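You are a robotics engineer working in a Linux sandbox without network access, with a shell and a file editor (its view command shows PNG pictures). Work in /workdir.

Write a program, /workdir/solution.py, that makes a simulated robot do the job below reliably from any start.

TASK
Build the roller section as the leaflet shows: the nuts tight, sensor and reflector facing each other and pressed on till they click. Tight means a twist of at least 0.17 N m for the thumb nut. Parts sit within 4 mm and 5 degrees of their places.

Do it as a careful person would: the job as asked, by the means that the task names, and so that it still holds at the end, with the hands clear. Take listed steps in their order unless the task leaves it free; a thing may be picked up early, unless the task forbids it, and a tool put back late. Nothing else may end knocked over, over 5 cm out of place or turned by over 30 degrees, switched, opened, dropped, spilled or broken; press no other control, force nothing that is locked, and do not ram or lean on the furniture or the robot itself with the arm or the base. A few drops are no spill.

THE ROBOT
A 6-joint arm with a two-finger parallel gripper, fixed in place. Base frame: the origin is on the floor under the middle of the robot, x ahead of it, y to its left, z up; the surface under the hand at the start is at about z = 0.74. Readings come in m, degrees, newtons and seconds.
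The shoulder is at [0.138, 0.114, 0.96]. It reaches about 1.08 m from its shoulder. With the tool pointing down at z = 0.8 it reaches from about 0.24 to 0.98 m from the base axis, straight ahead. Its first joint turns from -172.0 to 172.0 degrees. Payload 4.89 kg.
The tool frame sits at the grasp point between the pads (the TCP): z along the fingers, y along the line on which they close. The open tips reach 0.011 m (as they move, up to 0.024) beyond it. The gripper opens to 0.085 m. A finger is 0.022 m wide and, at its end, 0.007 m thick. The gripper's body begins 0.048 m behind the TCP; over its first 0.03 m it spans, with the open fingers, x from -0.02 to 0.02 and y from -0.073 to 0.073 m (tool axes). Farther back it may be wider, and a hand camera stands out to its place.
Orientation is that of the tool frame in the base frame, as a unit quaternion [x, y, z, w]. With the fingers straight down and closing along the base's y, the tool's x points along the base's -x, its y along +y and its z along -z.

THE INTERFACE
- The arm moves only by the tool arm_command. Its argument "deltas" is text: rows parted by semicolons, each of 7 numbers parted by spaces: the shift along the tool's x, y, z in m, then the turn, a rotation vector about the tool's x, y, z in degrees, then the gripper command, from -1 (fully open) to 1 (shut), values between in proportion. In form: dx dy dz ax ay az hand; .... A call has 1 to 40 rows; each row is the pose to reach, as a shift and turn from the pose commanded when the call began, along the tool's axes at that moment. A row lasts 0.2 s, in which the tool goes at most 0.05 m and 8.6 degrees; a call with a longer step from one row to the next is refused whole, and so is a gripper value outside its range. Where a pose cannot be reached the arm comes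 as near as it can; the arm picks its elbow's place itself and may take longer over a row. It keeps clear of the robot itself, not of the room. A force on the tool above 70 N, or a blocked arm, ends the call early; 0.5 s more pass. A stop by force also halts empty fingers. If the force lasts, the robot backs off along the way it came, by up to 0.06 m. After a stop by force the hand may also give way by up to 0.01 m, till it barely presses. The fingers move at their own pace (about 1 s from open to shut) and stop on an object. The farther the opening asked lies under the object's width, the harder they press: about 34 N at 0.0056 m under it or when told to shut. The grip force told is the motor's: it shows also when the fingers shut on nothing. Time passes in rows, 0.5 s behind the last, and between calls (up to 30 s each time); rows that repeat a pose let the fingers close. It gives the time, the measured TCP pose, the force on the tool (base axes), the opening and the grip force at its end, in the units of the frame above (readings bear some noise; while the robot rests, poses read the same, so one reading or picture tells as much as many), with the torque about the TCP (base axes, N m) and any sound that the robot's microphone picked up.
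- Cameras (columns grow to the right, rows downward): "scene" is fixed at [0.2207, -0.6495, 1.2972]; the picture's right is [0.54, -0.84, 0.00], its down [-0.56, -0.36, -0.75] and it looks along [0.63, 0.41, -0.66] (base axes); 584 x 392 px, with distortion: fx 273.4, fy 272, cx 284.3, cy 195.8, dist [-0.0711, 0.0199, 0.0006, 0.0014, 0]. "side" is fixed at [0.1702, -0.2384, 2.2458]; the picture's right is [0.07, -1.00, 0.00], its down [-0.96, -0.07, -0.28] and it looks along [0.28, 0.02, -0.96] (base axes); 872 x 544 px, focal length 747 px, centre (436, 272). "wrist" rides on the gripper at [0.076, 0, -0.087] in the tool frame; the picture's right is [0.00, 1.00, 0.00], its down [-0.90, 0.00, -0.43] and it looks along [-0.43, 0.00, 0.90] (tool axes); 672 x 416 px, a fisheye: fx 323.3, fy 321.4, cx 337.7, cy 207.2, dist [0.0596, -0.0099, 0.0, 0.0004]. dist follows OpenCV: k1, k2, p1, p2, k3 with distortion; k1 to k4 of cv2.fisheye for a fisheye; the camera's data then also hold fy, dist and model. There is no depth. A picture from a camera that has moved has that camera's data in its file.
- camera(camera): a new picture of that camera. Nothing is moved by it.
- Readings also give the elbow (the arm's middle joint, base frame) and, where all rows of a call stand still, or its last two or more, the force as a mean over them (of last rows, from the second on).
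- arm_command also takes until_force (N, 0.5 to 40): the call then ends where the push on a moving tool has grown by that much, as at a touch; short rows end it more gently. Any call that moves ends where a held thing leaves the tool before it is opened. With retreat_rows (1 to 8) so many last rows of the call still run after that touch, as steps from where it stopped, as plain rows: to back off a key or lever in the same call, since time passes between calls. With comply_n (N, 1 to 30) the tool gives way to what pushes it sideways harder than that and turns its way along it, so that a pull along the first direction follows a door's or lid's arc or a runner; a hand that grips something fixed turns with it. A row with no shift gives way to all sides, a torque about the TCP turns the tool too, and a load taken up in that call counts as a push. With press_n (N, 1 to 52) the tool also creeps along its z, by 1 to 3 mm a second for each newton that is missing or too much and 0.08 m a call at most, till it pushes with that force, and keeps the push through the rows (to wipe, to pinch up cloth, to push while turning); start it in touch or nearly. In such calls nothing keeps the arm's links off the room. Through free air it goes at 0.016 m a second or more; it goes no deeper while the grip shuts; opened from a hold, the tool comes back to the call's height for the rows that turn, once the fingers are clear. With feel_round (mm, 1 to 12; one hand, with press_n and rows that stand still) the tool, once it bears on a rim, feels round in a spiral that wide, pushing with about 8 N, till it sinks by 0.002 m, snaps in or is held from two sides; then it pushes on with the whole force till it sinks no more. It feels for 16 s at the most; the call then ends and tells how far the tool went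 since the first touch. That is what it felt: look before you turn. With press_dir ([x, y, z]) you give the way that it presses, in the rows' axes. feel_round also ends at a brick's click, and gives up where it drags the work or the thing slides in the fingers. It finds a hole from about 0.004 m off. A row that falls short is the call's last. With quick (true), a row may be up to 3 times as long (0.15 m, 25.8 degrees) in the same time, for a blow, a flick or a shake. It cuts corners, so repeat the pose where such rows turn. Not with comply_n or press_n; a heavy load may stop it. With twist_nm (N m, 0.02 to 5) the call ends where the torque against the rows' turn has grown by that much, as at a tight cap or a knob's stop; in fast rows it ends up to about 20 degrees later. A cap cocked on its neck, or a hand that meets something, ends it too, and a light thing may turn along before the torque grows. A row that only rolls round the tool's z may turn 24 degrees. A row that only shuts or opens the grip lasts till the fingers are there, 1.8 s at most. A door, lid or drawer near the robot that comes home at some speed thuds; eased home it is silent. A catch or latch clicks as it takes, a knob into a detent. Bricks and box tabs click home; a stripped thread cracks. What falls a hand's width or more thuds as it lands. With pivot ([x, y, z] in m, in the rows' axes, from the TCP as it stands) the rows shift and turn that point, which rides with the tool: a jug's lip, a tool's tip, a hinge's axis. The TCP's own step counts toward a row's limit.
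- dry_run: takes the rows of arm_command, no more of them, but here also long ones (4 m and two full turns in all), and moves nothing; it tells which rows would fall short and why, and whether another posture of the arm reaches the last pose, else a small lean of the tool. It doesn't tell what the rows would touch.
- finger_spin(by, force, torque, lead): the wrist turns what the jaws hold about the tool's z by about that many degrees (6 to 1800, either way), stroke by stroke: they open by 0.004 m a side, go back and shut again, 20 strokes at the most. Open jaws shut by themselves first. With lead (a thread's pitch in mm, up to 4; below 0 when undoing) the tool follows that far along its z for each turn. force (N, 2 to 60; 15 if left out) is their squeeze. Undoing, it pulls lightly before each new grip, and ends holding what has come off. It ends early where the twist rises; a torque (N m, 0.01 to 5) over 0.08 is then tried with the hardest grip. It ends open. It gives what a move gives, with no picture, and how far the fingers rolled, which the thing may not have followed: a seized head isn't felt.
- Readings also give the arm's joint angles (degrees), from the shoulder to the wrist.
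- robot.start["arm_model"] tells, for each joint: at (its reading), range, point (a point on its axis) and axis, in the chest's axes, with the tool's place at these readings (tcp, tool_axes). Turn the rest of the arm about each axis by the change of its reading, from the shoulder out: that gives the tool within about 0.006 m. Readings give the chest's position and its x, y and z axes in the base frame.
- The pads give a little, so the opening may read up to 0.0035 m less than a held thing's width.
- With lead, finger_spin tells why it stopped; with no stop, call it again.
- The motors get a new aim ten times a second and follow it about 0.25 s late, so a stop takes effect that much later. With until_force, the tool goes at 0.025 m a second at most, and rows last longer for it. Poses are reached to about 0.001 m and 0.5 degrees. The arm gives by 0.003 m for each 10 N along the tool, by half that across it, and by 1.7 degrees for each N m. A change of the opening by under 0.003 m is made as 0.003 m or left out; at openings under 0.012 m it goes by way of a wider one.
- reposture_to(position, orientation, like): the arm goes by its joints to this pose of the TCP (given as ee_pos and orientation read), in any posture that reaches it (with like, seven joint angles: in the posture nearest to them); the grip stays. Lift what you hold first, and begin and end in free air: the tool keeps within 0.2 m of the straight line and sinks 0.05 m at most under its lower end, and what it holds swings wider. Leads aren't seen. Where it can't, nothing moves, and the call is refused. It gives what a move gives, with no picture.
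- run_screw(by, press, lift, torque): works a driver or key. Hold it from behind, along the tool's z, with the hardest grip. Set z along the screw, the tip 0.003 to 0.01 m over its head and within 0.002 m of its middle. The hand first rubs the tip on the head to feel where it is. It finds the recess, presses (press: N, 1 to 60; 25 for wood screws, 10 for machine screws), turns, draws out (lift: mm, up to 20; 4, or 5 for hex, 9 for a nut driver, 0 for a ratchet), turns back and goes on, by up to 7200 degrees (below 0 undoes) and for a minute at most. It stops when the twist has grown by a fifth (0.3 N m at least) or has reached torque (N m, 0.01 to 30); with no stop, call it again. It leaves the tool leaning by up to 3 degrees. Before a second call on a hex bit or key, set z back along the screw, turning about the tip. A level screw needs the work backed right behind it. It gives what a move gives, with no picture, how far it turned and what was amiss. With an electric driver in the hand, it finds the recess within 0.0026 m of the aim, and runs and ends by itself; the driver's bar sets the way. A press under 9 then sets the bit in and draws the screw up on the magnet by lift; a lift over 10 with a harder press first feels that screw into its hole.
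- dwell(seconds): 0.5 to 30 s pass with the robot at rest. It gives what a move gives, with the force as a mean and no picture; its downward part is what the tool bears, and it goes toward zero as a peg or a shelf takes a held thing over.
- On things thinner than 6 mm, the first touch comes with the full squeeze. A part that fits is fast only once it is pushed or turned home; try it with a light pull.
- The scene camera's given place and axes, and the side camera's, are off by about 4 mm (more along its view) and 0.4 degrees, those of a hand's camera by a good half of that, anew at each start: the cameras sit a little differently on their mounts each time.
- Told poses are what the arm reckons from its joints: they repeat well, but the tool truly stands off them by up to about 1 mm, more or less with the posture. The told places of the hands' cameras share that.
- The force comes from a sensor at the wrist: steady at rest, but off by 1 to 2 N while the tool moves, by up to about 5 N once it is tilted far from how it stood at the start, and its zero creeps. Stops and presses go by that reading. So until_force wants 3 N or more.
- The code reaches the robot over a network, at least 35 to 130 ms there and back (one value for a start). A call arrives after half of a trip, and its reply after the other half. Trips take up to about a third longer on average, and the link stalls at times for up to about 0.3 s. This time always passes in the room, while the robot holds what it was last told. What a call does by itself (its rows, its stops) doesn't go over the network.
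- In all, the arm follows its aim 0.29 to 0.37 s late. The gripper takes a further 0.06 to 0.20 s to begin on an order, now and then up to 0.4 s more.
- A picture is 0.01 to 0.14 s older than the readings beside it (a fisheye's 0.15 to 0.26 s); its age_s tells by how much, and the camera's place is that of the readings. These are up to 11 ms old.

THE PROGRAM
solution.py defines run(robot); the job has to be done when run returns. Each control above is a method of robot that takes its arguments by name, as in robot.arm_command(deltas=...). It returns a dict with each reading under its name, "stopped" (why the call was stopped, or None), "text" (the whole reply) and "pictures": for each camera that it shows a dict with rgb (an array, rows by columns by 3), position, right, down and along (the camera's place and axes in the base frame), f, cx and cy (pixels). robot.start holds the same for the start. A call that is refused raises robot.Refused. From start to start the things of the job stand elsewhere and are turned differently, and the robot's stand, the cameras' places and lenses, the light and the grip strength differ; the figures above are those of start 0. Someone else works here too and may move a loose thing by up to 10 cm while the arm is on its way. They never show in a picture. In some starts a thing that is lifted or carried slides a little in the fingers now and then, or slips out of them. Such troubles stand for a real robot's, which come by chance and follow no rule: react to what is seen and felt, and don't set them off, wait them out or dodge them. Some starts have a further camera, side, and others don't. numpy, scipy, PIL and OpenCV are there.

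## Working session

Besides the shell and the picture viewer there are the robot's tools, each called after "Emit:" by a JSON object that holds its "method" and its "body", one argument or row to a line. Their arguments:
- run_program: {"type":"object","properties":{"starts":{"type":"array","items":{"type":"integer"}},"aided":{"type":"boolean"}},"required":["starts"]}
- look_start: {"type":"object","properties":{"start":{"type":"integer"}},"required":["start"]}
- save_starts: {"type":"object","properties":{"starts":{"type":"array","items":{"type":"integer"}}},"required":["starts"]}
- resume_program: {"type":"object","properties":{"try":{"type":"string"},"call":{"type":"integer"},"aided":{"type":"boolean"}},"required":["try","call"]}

Start 0 reads:
time_s: 0.0
ee_pos: [0.4419, -0.0973, 1.0258]
orientation: [-0.001, 1.0, 0.0, 0.0]
contact_force: [0.0, 0.0, 0.0]
ft_torque: [0.0, 0.0, 0.0]
opening: 0.0852
grasp_force: 0.0
joint angles: [-34.2, -14.7, 0.0, 119.9, 105.3, 90.0, -34.2]
elbow: [-0.025, 0.0659, 1.3709]
chest position: [0.0001, -0.0001, 0.9601]
chest axes: [[1.0, 0.0004, 0.0], [-0.0004, 1.0, 0.0], [0.0, 0.0, 1.0]]
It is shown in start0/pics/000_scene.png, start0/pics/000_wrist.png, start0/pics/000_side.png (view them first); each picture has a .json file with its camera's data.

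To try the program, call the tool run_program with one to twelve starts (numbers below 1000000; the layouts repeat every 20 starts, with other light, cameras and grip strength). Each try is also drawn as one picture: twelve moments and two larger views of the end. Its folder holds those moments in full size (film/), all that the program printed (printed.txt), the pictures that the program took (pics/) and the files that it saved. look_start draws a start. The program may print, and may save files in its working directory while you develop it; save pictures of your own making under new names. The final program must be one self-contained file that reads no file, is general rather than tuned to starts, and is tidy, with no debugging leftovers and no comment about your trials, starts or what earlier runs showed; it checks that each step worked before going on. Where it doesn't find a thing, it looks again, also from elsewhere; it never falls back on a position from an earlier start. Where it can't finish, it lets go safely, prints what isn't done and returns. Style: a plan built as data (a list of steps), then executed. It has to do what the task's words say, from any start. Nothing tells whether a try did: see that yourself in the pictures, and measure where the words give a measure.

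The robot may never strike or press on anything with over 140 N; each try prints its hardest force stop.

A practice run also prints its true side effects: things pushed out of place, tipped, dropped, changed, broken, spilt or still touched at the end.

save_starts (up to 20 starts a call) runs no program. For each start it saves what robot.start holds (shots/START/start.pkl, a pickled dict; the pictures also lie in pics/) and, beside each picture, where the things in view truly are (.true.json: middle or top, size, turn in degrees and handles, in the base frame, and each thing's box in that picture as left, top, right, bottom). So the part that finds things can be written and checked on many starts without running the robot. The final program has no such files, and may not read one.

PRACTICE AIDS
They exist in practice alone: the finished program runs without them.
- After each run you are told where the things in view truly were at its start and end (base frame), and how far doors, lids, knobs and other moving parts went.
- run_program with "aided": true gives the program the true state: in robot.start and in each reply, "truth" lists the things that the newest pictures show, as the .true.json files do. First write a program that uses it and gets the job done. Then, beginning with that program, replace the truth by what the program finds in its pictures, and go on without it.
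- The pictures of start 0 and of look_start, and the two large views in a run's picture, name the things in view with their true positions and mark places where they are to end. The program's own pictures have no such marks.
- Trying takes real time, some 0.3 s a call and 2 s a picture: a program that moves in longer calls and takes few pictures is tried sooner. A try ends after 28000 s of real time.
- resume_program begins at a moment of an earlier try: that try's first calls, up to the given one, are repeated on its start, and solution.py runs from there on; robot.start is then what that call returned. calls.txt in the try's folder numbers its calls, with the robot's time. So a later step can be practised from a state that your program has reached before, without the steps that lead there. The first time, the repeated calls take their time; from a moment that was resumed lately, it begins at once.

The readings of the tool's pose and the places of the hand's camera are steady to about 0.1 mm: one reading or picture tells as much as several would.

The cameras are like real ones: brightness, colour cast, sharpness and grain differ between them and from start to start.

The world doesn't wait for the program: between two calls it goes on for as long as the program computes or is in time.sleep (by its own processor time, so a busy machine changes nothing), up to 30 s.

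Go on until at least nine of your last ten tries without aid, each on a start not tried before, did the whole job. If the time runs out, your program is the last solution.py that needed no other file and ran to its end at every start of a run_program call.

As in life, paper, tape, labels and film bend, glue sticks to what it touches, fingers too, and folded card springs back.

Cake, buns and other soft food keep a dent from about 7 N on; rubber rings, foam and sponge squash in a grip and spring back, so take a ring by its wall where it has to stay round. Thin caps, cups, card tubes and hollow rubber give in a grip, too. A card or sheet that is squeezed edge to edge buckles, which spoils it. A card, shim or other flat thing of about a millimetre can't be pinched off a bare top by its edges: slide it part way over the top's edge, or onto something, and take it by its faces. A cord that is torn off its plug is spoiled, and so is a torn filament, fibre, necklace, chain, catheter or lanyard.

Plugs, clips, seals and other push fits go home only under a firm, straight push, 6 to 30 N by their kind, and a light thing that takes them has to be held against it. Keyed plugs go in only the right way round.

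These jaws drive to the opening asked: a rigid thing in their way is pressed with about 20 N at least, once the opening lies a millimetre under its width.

```bash
cd /workdir; ls -laR . | head -50; for f in start0/pics/*.json; do echo $f; cat $f; echo; done; nproc; free -g; python3 -V
```

```text
.:
total 16
drwxr-xr-x  4 agent agent 4096 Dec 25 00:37 .
drwxr-xr-x 22 root  root  4096 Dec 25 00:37 ..
drwxr-xr-x  2 agent agent 4096 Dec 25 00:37 pics
drwxr-xr-x  3 agent agent 4096 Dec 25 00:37 start0

./pics:
total 8
drwxr-xr-x 2 agent agent 4096 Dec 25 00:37 .
drwxr-xr-x 4 agent agent 4096 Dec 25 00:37 ..

./start0:
total 12
drwxr-xr-x 3 agent agent 4096 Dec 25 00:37 .
drwxr-xr-x 4 agent agent 4096 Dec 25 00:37 ..
drwxr-xr-x 2 agent agent 4096 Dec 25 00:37 pics

./start0/pics:
total 1432
drwxr-xr-x 2 agent agent   4096 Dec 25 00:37 .
drwxr-xr-x 3 agent agent   4096 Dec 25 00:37 ..
-rw-r--r-- 1 agent agent    277 Jan  1  1970 000_scene.json
-rw-r--r-- 1 agent agent 385123 Jan  1  1970 000_scene.png
-rw-r--r-- 1 agent agent    197 Jan  1  1970 000_side.json
-rw-r--r-- 1 agent agent 656943 Jan  1  1970 000_side.png
-rw-r--r-- 1 agent agent    268 Jan  1  1970 000_wrist.json
-rw-r--r-- 1 agent agent 393724 Jan  1  1970 000_wrist.png
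start0/pics/000_scene.json
{"position": [0.2207, -0.6495, 1.2972], "right": [0.5427, -0.8399, 0.0], "down": [-0.5554, -0.3588, -0.7502], "along": [0.6301, 0.4071, -0.6612], "f": 273.4, "cx": 284.3, "cy": 195.8, "fy": 272.0, "dist": [-0.0711, 0.0199, 0.0006, 0.0014, 0], "model": "radial", "age_s": 0.099}
start0/pics/000_side.json
{"position": [0.1702, -0.2384, 2.2458], "right": [0.068, -0.9977, 0.0], "down": [-0.9566, -0.0652, -0.284], "along": [0.2833, 0.0193, -0.9588], "f": 747.3, "cx": 436.0, "cy": 272.0, "age_s": 0.063}
start0/pics/000_wrist.json
{"position": [0.3666, -0.0968, 1.1126], "right": [-0.0004, 1.0, -0.0002], "down": [0.9033, 0.0004, 0.4289], "along": [0.4289, -0.0, -0.9033], "f": 323.3, "cx": 337.7, "cy": 207.2, "fy": 321.4, "dist": [0.0596, -0.0099, 0.0, 0.0004], "model": "fisheye", "age_s": 0.182}
2
               total        used        free      shared  buff/cache   available
Mem:               3           0           3           0           0           3
Swap:              0           0           0
Python 3.13.15
```

View /workdir/start0/pics/000_scene.png

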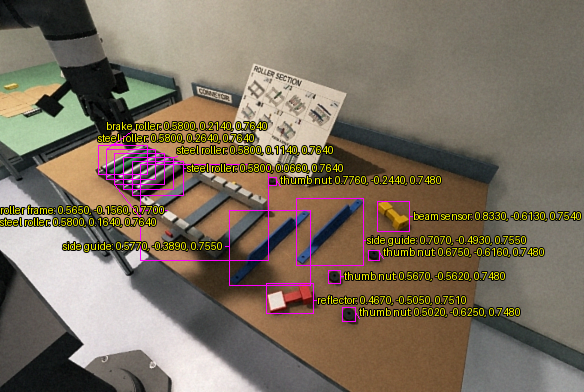

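View /workdir/start0/pics/000_wrist.png

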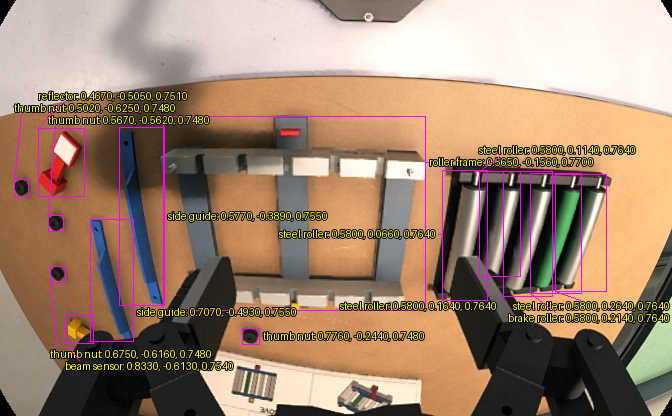

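View /workdir/start0/pics/000_side.png

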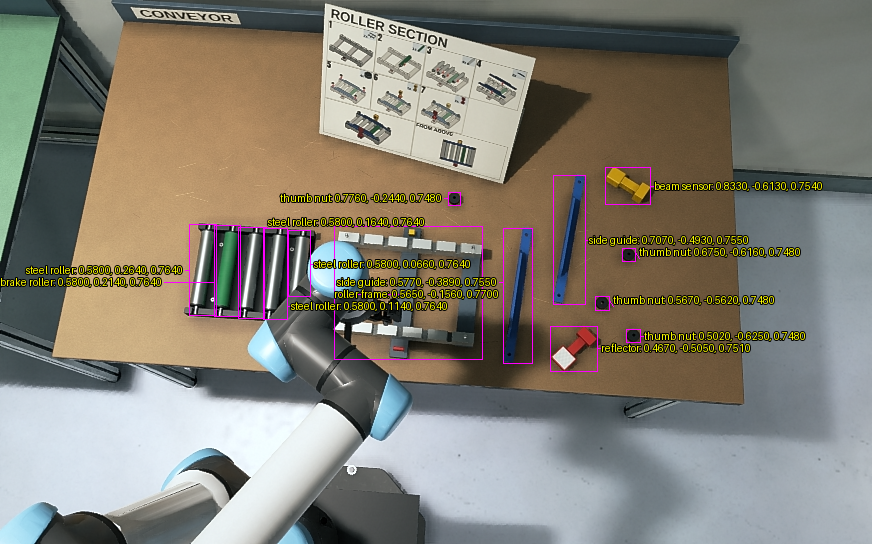

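Emit:
{"method": "save_starts", "body": {
  "starts": [0,1,2,3,4,5,6,7,8,9,10,11,12,13,14,15,16,17,18,19]
}}

```text
shots/0: start.pkl, pics/000_scene.true.json, pics/000_wrist.true.json, pics/000_side.true.json
shots/1: start.pkl, pics/000_scene.true.json, pics/000_wrist.true.json, pics/000_side.true.json
shots/2: start.pkl, pics/000_scene.true.json, pics/000_wrist.true.json, pics/000_side.true.json
shots/3: start.pkl, pics/000_scene.true.json, pics/000_wrist.true.json, pics/000_side.true.json
shots/4: start.pkl, pics/000_scene.true.json, pics/000_wrist.true.json, pics/000_side.true.json
shots/5: start.pkl, pics/000_scene.true.json, pics/000_wrist.true.json, pics/000_side.true.json
shots/6: start.pkl, pics/000_scene.true.json, pics/000_wrist.true.json, pics/000_side.true.json
shots/7: start.pkl, pics/000_scene.true.json, pics/000_wrist.true.json, pics/000_side.true.json
shots/8: start.pkl, pics/000_scene.true.json, pics/000_wrist.true.json, pics/000_side.true.json
shots/9: start.pkl, pics/000_scene.true.json, pics/000_wrist.true.json, pics/000_side.true.json
shots/10: start.pkl, pics/000_scene.true.json, pics/000_wrist.true.json, pics/000_side.true.json
shots/11: start.pkl, pics/000_scene.true.json, pics/000_wrist.true.json, pics/000_side.true.json
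shots/12: start.pkl, pics/000_scene.true.json, pics/000_wrist.true.json, pics/000_side.true.json
shots/13: start.pkl, pics/000_scene.true.json, pics/000_wrist.true.json, pics/000_side.true.json
shots/14: start.pkl, pics/000_scene.true.json, pics/000_wrist.true.json, pics/000_side.true.json
shots/15: start.pkl, pics/000_scene.true.json, pics/000_wrist.true.json, pics/000_side.true.json
shots/16: start.pkl, pics/000_scene.true.json, pics/000_wrist.true.json, pics/000_side.true.json
shots/17: start.pkl, pics/000_scene.true.json, pics/000_wrist.true.json, pics/000_side.true.json
shots/18: start.pkl, pics/000_scene.true.json, pics/000_wrist.true.json, pics/000_side.true.json
shots/19: start.pkl, pics/000_scene.true.json, pics/000_wrist.true.json, pics/000_side.true.json
```

```bash
cd /workdir; ls -la shots/0 shots/0/pics; python3 -c "
import json,pickle
print(json.dumps(json.load(open('shots/0/pics/000_side.true.json'))))
s=pickle.load(open('shots/0/start.pkl','rb'))
for k,v in s.items():
    if k=='pictures':
        for c,p in v.items(): print(c,{a:(b if a!='rgb' else b.shape) for a,b in p.items()})
    else: print(k,v)
for i in range(20):
    s=pickle.load(open(f'shots/{i}/start.pkl','rb'))
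    print(i,s['ee_pos'],s['orientation'],s['arm_model']['joints'][0] if 'joints' in s['arm_model'] else '',{c:(p['rgb'].shape,p['position'],p['f']) for c,p in s['pictures'].items()})
"; pip list 2>/dev/null
```

```text
shots/0:
total 2896
drwxr-xr-x  3 agent agent    4096 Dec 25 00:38 .
drwxr-xr-x 22 agent agent    4096 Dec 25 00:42 ..
drwxr-xr-x  2 agent agent    4096 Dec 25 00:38 pics
-rw-r--r--  1 agent agent 2951838 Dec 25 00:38 start.pkl

shots/0/pics:
total 1432
drwxr-xr-x 2 agent agent   4096 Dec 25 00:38 .
drwxr-xr-x 3 agent agent   4096 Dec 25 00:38 ..
-rw-r--r-- 1 agent agent    277 Jan  1  1970 000_scene.json
-rw-r--r-- 1 agent agent 385969 Jan  1  1970 000_scene.png
-rw-r--r-- 1 agent agent   2422 Jan  1  1970 000_scene.true.json
-rw-r--r-- 1 agent agent    197 Jan  1  1970 000_side.json
-rw-r--r-- 1 agent agent 652511 Jan  1  1970 000_side.png
-rw-r--r-- 1 agent agent   2423 Jan  1  1970 000_side.true.json
-rw-r--r-- 1 agent agent    268 Jan  1  1970 000_wrist.json
-rw-r--r-- 1 agent agent 387371 Jan  1  1970 000_wrist.png
-rw-r--r-- 1 agent agent   2412 Jan  1  1970 000_wrist.true.json
{"time_s": 0.0, "things": [{"name": "roller frame", "centre": [0.565, -0.156, 0.77], "size": [0.296, 0.28, 0.061], "yaw": -92.0, "tilt": 0, "foot_top_z": [0.74, 0.801], "box": [334, 226, 482, 359]}, {"name": "steel roller", "centre": [0.58, 0.264, 0.764], "size": [0.03, 0.03, 0.194], "yaw": -90.0, "tilt": 90, "foot_top_z": [0.745, 0.782], "box": [189, 224, 216, 315]}, {"name": "steel roller", "centre": [0.58, 0.114, 0.764], "size": [0.03, 0.03, 0.194], "yaw": -90.0, "tilt": 90, "foot_top_z": [0.745, 0.782], "box": [263, 228, 287, 319]}, {"name": "steel roller", "centre": [0.58, 0.066, 0.764], "size": [0.03, 0.03, 0.194], "yaw": -90.0, "tilt": 90, "foot_top_z": [0.745, 0.782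], "box": [288, 230, 310, 296]}, {"name": "brake roller", "centre": [0.58, 0.214, 0.764], "size": [0.03, 0.03, 0.194], "yaw": -90.0, "tilt": 90, "foot_top_z": [0.745, 0.782], "box": [214, 225, 240, 316]}, {"name": "steel roller", "centre": [0.58, 0.164, 0.764], "size": [0.03, 0.03, 0.194], "yaw": -90.0, "tilt": 90, "foot_top_z": [0.745, 0.782], "box": [238, 227, 264, 318]}, {"name": "side guide", "centre": [0.577, -0.389, 0.755], "size": [0.29, 0.02, 0.03], "yaw": 174.0, "tilt": 0, "foot_top_z": [0.74, 0.77], "box": [503, 228, 532, 363]}, {"name": "side guide", "centre": [0.707, -0.493, 0.755], "size": [0.29, 0.02, 0.03], "yaw": 171.0, "tilt": 0, "foot_top_z": [0.74, 0.77], "box": [553, 175, 585, 304]}, {"name": "thumb nut", "centre": [0.567, -0.562, 0.748], "size": [0.025, 0.025, 0.016], "yaw": -151.0, "tilt": 0, "foot_top_z": [0.74, 0.756], "box": [595, 296, 609, 310]}, {"name": "thumb nut", "centre": [0.502, -0.625, 0.748], "size": [0.025, 0.025, 0.016], "yaw": 27.0, "tilt": 0, "foot_top_z": [0.74, 0.756], "box": [626, 329, 640, 342]}, {"name": "thumb nut", "centre": [0.776, -0.244, 0.748], "size": [0.025, 0.025, 0.016], "yaw": -84.0, "tilt": 0, "foot_top_z": [0.74, 0.756], "box": [448, 192, 460, 205]}, {"name": "thumb nut", "centre": [0.675, -0.616, 0.748], "size": [0.025, 0.025, 0.016], "yaw": 6.0, "tilt": 0, "foot_top_z": [0.74, 0.756], "box": [622, 248, 635, 261]}, {"name": "beam sensor", "centre": [0.833, -0.613, 0.754], "size": [0.034, 0.028, 0.09], "yaw": 148.0, "tilt": 90, "foot_top_z": [0.739, 0.768], "box": [605, 167, 650, 204]}, {"name": "reflector", "centre": [0.467, -0.505, 0.751], "size": [0.04, 0.028, 0.092], "yaw": -134.0, "tilt": 96, "foot_top_z": [0.732, 0.77], "box": [550, 326, 597, 371]}]}
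stopped None
text time_s: 0.0
ee_pos: [0.4419, -0.0973, 1.0258]
orientation: [-0.001, 1.0, 0.0, 0.0]
contact_force: [0.0, 0.0, 0.0]
ft_torque: [0.0, 0.0, 0.0]
opening: 0.0852
grasp_force: 0.0
joint angles: [-34.2, -14.7, 0.0, 119.9, 105.3, 90.0, -34.2]
elbow: [-0.025, 0.0659, 1.3709]
chest position: [0.0001, -0.0001, 0.9601]
chest axes: [[1.0, 0.0004, 0.0], [-0.0004, 1.0, 0.0], [0.0, 0.0, 1.0]]
time_s 0.0
ee_pos [0.4419, -0.0973, 1.0258]
orientation [-0.001, 1.0, 0.0, 0.0]
contact_force [0.0, 0.0, 0.0]
ft_torque [0.0, 0.0, 0.0]
opening 0.0852
grasp_force 0.0
joint angles [-34.2, -14.7, 0.0, 119.9, 105.3, 90.0, -34.2]
elbow [-0.025, 0.0659, 1.3709]
chest position [0.0001, -0.0001, 0.9601]
chest axes [[1.0, 0.0004, 0.0], [-0.0004, 1.0, 0.0], [0.0, 0.0, 1.0]]
scene {'position': array([ 0.2207, -0.6495,  1.2972]), 'right': array([ 0.5427, -0.8399,  0.    ]), 'down': array([-0.5554, -0.3588, -0.7502]), 'along': array([ 0.6301,  0.4071, -0.6612]), 'f': 273.4, 'cx': 284.3, 'cy': 195.8, 'fy': 272.0, 'dist': array([-0.0711,  0.0199,  0.0006,  0.0014,  0.    ]), 'model': 'radial', 'age_s': 0.099, 'rgb': (392, 584, 3)}
wrist {'position': array([ 0.3666, -0.0968,  1.1126]), 'right': array([-4.e-04,  1.e+00, -2.e-04]), 'down': array([9.033e-01, 4.000e-04, 4.289e-01]), 'along': array([ 0.4289, -0.    , -0.9033]), 'f': 323.3, 'cx': 337.7, 'cy': 207.2, 'fy': 321.4, 'dist': array([ 0.0596, -0.0099,  0.    ,  0.0004]), 'model': 'fisheye', 'age_s': 0.182, 'rgb': (416, 672, 3)}
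side {'position': array([ 0.1702, -0.2384,  2.2458]), 'right': array([ 0.068 , -0.9977,  0.    ]), 'down': array([-0.9566, -0.0652, -0.284 ]), 'along': array([ 0.2833,  0.0193, -0.9588]), 'f': 747.3, 'cx': 436.0, 'cy': 272.0, 'age_s': 0.063, 'rgb': (544, 872, 3)}
arm_model {'at': [-34.19, -14.65, 0.0, 119.94, 105.3, 90.02, -34.24], 'range': [[-170.0, 170.0], [-95.0, 112.0], [0.0, 0.0], [2.0, 164.0], [-66.0, 273.0], [-170.0, 170.0], [-175.0, 175.0]], 'point': [[0.06, 0.0, 0.0], [0.1375, 0.1142, 0.0], [0.1375, 0.1142, 0.0], [-0.025, 0.0662, 0.4112], [0.2878, -0.1463, 0.3078], [0.3592, -0.0412, 0.3078], [0.4419, -0.0974, 0.2078]], 'axis': [[0.0, 0.0, 1.0], [0.5619, 0.8272, 0.0], [0.0, 0.0, 0.0], [0.5619, 0.8272, 0.0], [-0.5619, -0.8272, 0.0], [-0.8272, 0.5619, -0.0002], [-0.0001, -0.0004, -1.0]], 'slides': [False, False, False, False, False, False, False], 'tcp': [0.4419, -0.0975, 0.0658], 'tool_axes': [[-1.0, -0.0009, 0.0001], [-0.0009, 1.0, -0.0004], [-0.0001, -0.0004, -1.0]]}
0 [0.4419, -0.0973, 1.0258] [-0.001, 1.0, 0.0, 0.0]  {'scene': ((392, 584, 3), array([ 0.2207, -0.6495,  1.2972]), 273.4), 'wrist': ((416, 672, 3), array([ 0.3666, -0.0968,  1.1126]), 323.3), 'side': ((544, 872, 3), array([ 0.1702, -0.2384,  2.2458]), 747.3)}
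1 [0.4722, -0.1345, 1.0947] [-0.001, 1.0, 0.001, -0.001]  {'scene': ((392, 584, 3), array([0.2208, 0.6496, 1.4572]), 287.7), 'wrist': ((416, 672, 3), array([ 0.3959, -0.1349,  1.1815]), 323.3), 'side': ((544, 872, 3), array([ 0.6244, -0.4401,  1.8207]), 522.6)}
2 [0.561, -0.2945, 1.0919] [-0.001, 1.0, 0.0, 0.0]  {'scene': ((392, 584, 3), array([0.2205, 0.4991, 1.2973]), 291.3), 'wrist': ((416, 672, 3), array([ 0.4851, -0.2941,  1.1787]), 323.3), 'side': ((544, 872, 3), array([ 0.3026, -0.2295,  2.2244]), 747.3)}
3 [0.4778, -0.3616, 1.085] [0.0, 1.0, 0.0, 0.0]  {'scene': ((392, 584, 3), array([ 0.0506, -0.4992,  1.4572]), 303.9), 'wrist': ((416, 672, 3), array([ 0.4026, -0.3614,  1.1718]), 323.3), 'side': ((544, 872, 3), array([ 0.4606, -0.0532,  1.8677]), 543.8)}
4 [0.5505, -0.2622, 0.9992] [0.0, 1.0, 0.0, 0.0]  {'scene': ((392, 584, 3), array([ 0.2205, -0.4996,  1.297 ]), 266.5), 'wrist': ((416, 672, 3), array([ 0.4749, -0.2617,  1.0859]), 323.3), 'side': ((544, 872, 3), array([ 0.9202, -0.0708,  2.1941]), 747.3)}
5 [0.4317, -0.2079, 1.0703] [-0.001, 1.0, -0.001, -0.001]  {'scene': ((392, 584, 3), array([0.22  , 0.4991, 1.457 ]), 302.7), 'wrist': ((416, 672, 3), array([ 0.3569, -0.2075,  1.1572]), 323.3), 'side': ((544, 872, 3), array([ 0.1089, -0.3916,  2.1847]), 747.3)}
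6 [0.5618, -0.3038, 1.0711] [0.0, 1.0, 0.0, 0.0]  {'scene': ((392, 584, 3), array([ 0.2205, -0.6493,  1.297 ]), 250.5), 'wrist': ((416, 672, 3), array([ 0.4863, -0.3027,  1.1578]), 323.3), 'side': ((544, 872, 3), array([ 0.9562, -0.2443,  1.8531]), 747.3)}
7 [0.6245, 0.0009, 1.0592] [-0.001, 1.0, 0.0, 0.001]  {'scene': ((392, 584, 3), array([ 0.4006, -0.6495,  1.4571]), 283.3), 'wrist': ((416, 672, 3), array([5.4940e-01, 6.0000e-04, 1.1462e+00]), 323.3), 'side': ((544, 872, 3), array([ 0.8461, -0.0623,  1.8698]), 747.3)}
8 [0.4145, -0.4686, 1.058] [-0.001, 1.0, 0.0, 0.0]  {'scene': ((392, 584, 3), array([0.2205, 0.4994, 1.457 ]), 259.0), 'wrist': ((416, 672, 3), array([ 0.3386, -0.4696,  1.1446]), 323.3), 'side': ((544, 872, 3), array([0.269 , 0.0651, 1.8528]), 583.1)}
9 [0.4562, 0.2363, 1.0984] [0.0, 1.0, 0.0, 0.001]  {'scene': ((392, 584, 3), array([ 0.4001, -0.6492,  1.2971]), 218.4), 'wrist': ((416, 672, 3), array([0.3805, 0.237 , 1.1851]), 323.3), 'side': ((544, 872, 3), array([ 0.2923, -0.2688,  1.8491]), 584.1)}
10 [0.3649, -0.252, 1.0277] [0.0, 1.0, 0.0, 0.0]  {'scene': ((392, 584, 3), array([0.2206, 0.6491, 1.4574]), 245.7), 'wrist': ((416, 672, 3), array([ 0.2884, -0.2517,  1.1147]), 323.3), 'side': ((544, 872, 3), array([ 0.567 , -0.0691,  1.9143]), 470.0)}
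11 [0.5901, -0.0669, 1.0077] [0.0, 1.0, 0.0, 0.0]  {'scene': ((392, 584, 3), array([0.0502, 0.6491, 1.4572]), 274.2), 'wrist': ((416, 672, 3), array([ 0.5146, -0.0662,  1.0943]), 323.3), 'side': ((544, 872, 3), array([ 0.4963, -0.0785,  1.8748]), 516.0)}
12 [0.2579, -0.4639, 0.9898] [0.0, 1.0, 0.0, 0.0]  {'scene': ((392, 584, 3), array([ 0.4003, -0.4998,  1.2968]), 214.4), 'wrist': ((416, 672, 3), array([ 0.1827, -0.4631,  1.0767]), 323.3), 'side': ((544, 872, 3), array([ 0.2621, -0.1467,  1.8552]), 747.3)}
13 [0.4521, -0.0773, 1.0574] [-0.001, 1.0, -0.001, 0.0]  {'scene': ((392, 584, 3), array([ 0.2205, -0.6493,  1.2972]), 294.3), 'wrist': ((416, 672, 3), array([ 0.3769, -0.0774,  1.1443]), 323.3), 'side': ((544, 872, 3), array([ 0.3876, -0.2275,  1.8721]), 718.4)}
14 [0.3372, -0.295, 1.0457] [0.0, 1.0, 0.0, 0.0]  {'scene': ((392, 584, 3), array([0.4006, 0.6492, 1.4572]), 266.5), 'wrist': ((416, 672, 3), array([ 0.2612, -0.2958,  1.1325]), 323.3), 'side': ((544, 872, 3), array([0.2418, 0.157 , 2.2296]), 747.3)}
15 [0.5072, -0.1735, 0.9919] [-0.001, 1.0, 0.0, 0.0]  {'scene': ((392, 584, 3), array([0.2203, 0.6491, 1.2973]), 269.2), 'wrist': ((416, 672, 3), array([ 0.4309, -0.1731,  1.0787]), 323.3), 'side': ((544, 872, 3), array([ 0.4863, -0.2323,  1.844 ]), 486.2)}
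16 [0.5518, 0.0959, 1.0754] [0.0, 1.0, 0.0, -0.001]  {'scene': ((392, 584, 3), array([0.0509, 0.4995, 1.2974]), 311.4), 'wrist': ((416, 672, 3), array([0.4759, 0.0955, 1.1623]), 323.3), 'side': ((544, 872, 3), array([ 0.193 , -0.0864,  2.2092]), 747.3)}
17 [0.4502, 0.3259, 1.0473] [-0.001, 1.0, 0.0, 0.0]  {'scene': ((392, 584, 3), array([ 0.2209, -0.4996,  1.4572]), 268.9), 'wrist': ((416, 672, 3), array([0.3738, 0.3254, 1.1341]), 323.3), 'side': ((544, 872, 3), array([ 0.3845, -0.2787,  1.8307]), 695.9)}
18 [0.4693, -0.0081, 1.0206] [-0.001, 1.0, -0.001, 0.001]  {'scene': ((392, 584, 3), array([ 0.2206, -0.6492,  1.2972]), 310.1), 'wrist': ((416, 672, 3), array([ 0.3936, -0.0073,  1.1073]), 323.3), 'side': ((544, 872, 3), array([ 0.165 , -0.1377,  2.2532]), 747.3)}
19 [0.5326, 0.1464, 1.0781] [0.0, 1.0, 0.0, 0.001]  {'scene': ((392, 584, 3), array([0.2207, 0.6492, 1.2974]), 300.2), 'wrist': ((416, 672, 3), array([0.4573, 0.146 , 1.1647]), 323.3), 'side': ((544, 872, 3), array([0.4675, 0.132 , 1.9298]), 531.1)}
```

```bash
cd /workdir; mkdir -p v; python3 -c "
import cv2,numpy as np
for g in range(5):
    ims=[cv2.imread(f'shots/{i}/pics/000_side.png') for i in range(g*4,g*4+4)]
    for k,im in enumerate(ims): cv2.putText(im,str(g*4+k),(10,30),0,1,(0,0,255),2)
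    cv2.imwrite(f'v/side{g}.png',np.vstack([np.hstack(ims[:2]),np.hstack(ims[2:])]))
im=cv2.imread('shots/0/pics/000_side.png')[0:190,310:545]
cv2.imwrite('v/leaf0.png',cv2.resize(im,None,fx=5,fy=5,interpolation=cv2.INTER_CUBIC))
"; python3 -c "import numpy,scipy,cv2,PIL; print(numpy.__version__,scipy.__version__,cv2.__version__,PIL.__version__)"; python3 -c "import matplotlib" ; python3 -c "import torch"; which gcc g++
```

```text
2.3.5 1.16.1 4.12.0 12.3.0Traceback (most recent call last):
  File "<string>", line 1, in <module>
    import matplotlib
ModuleNotFoundError: No module named 'matplotlib'
Traceback (most recent call last):
  File "<string>", line 1, in <module>
    import torch
ModuleNotFoundError: No module named 'torch'
which: no gcc in (/usr/local/sbin:/usr/local/bin:/usr/sbin:/usr/bin:/sbin:/bin)
which: no g++ in (/usr/local/sbin:/usr/local/bin:/usr/sbin:/usr/bin:/sbin:/bin)
```

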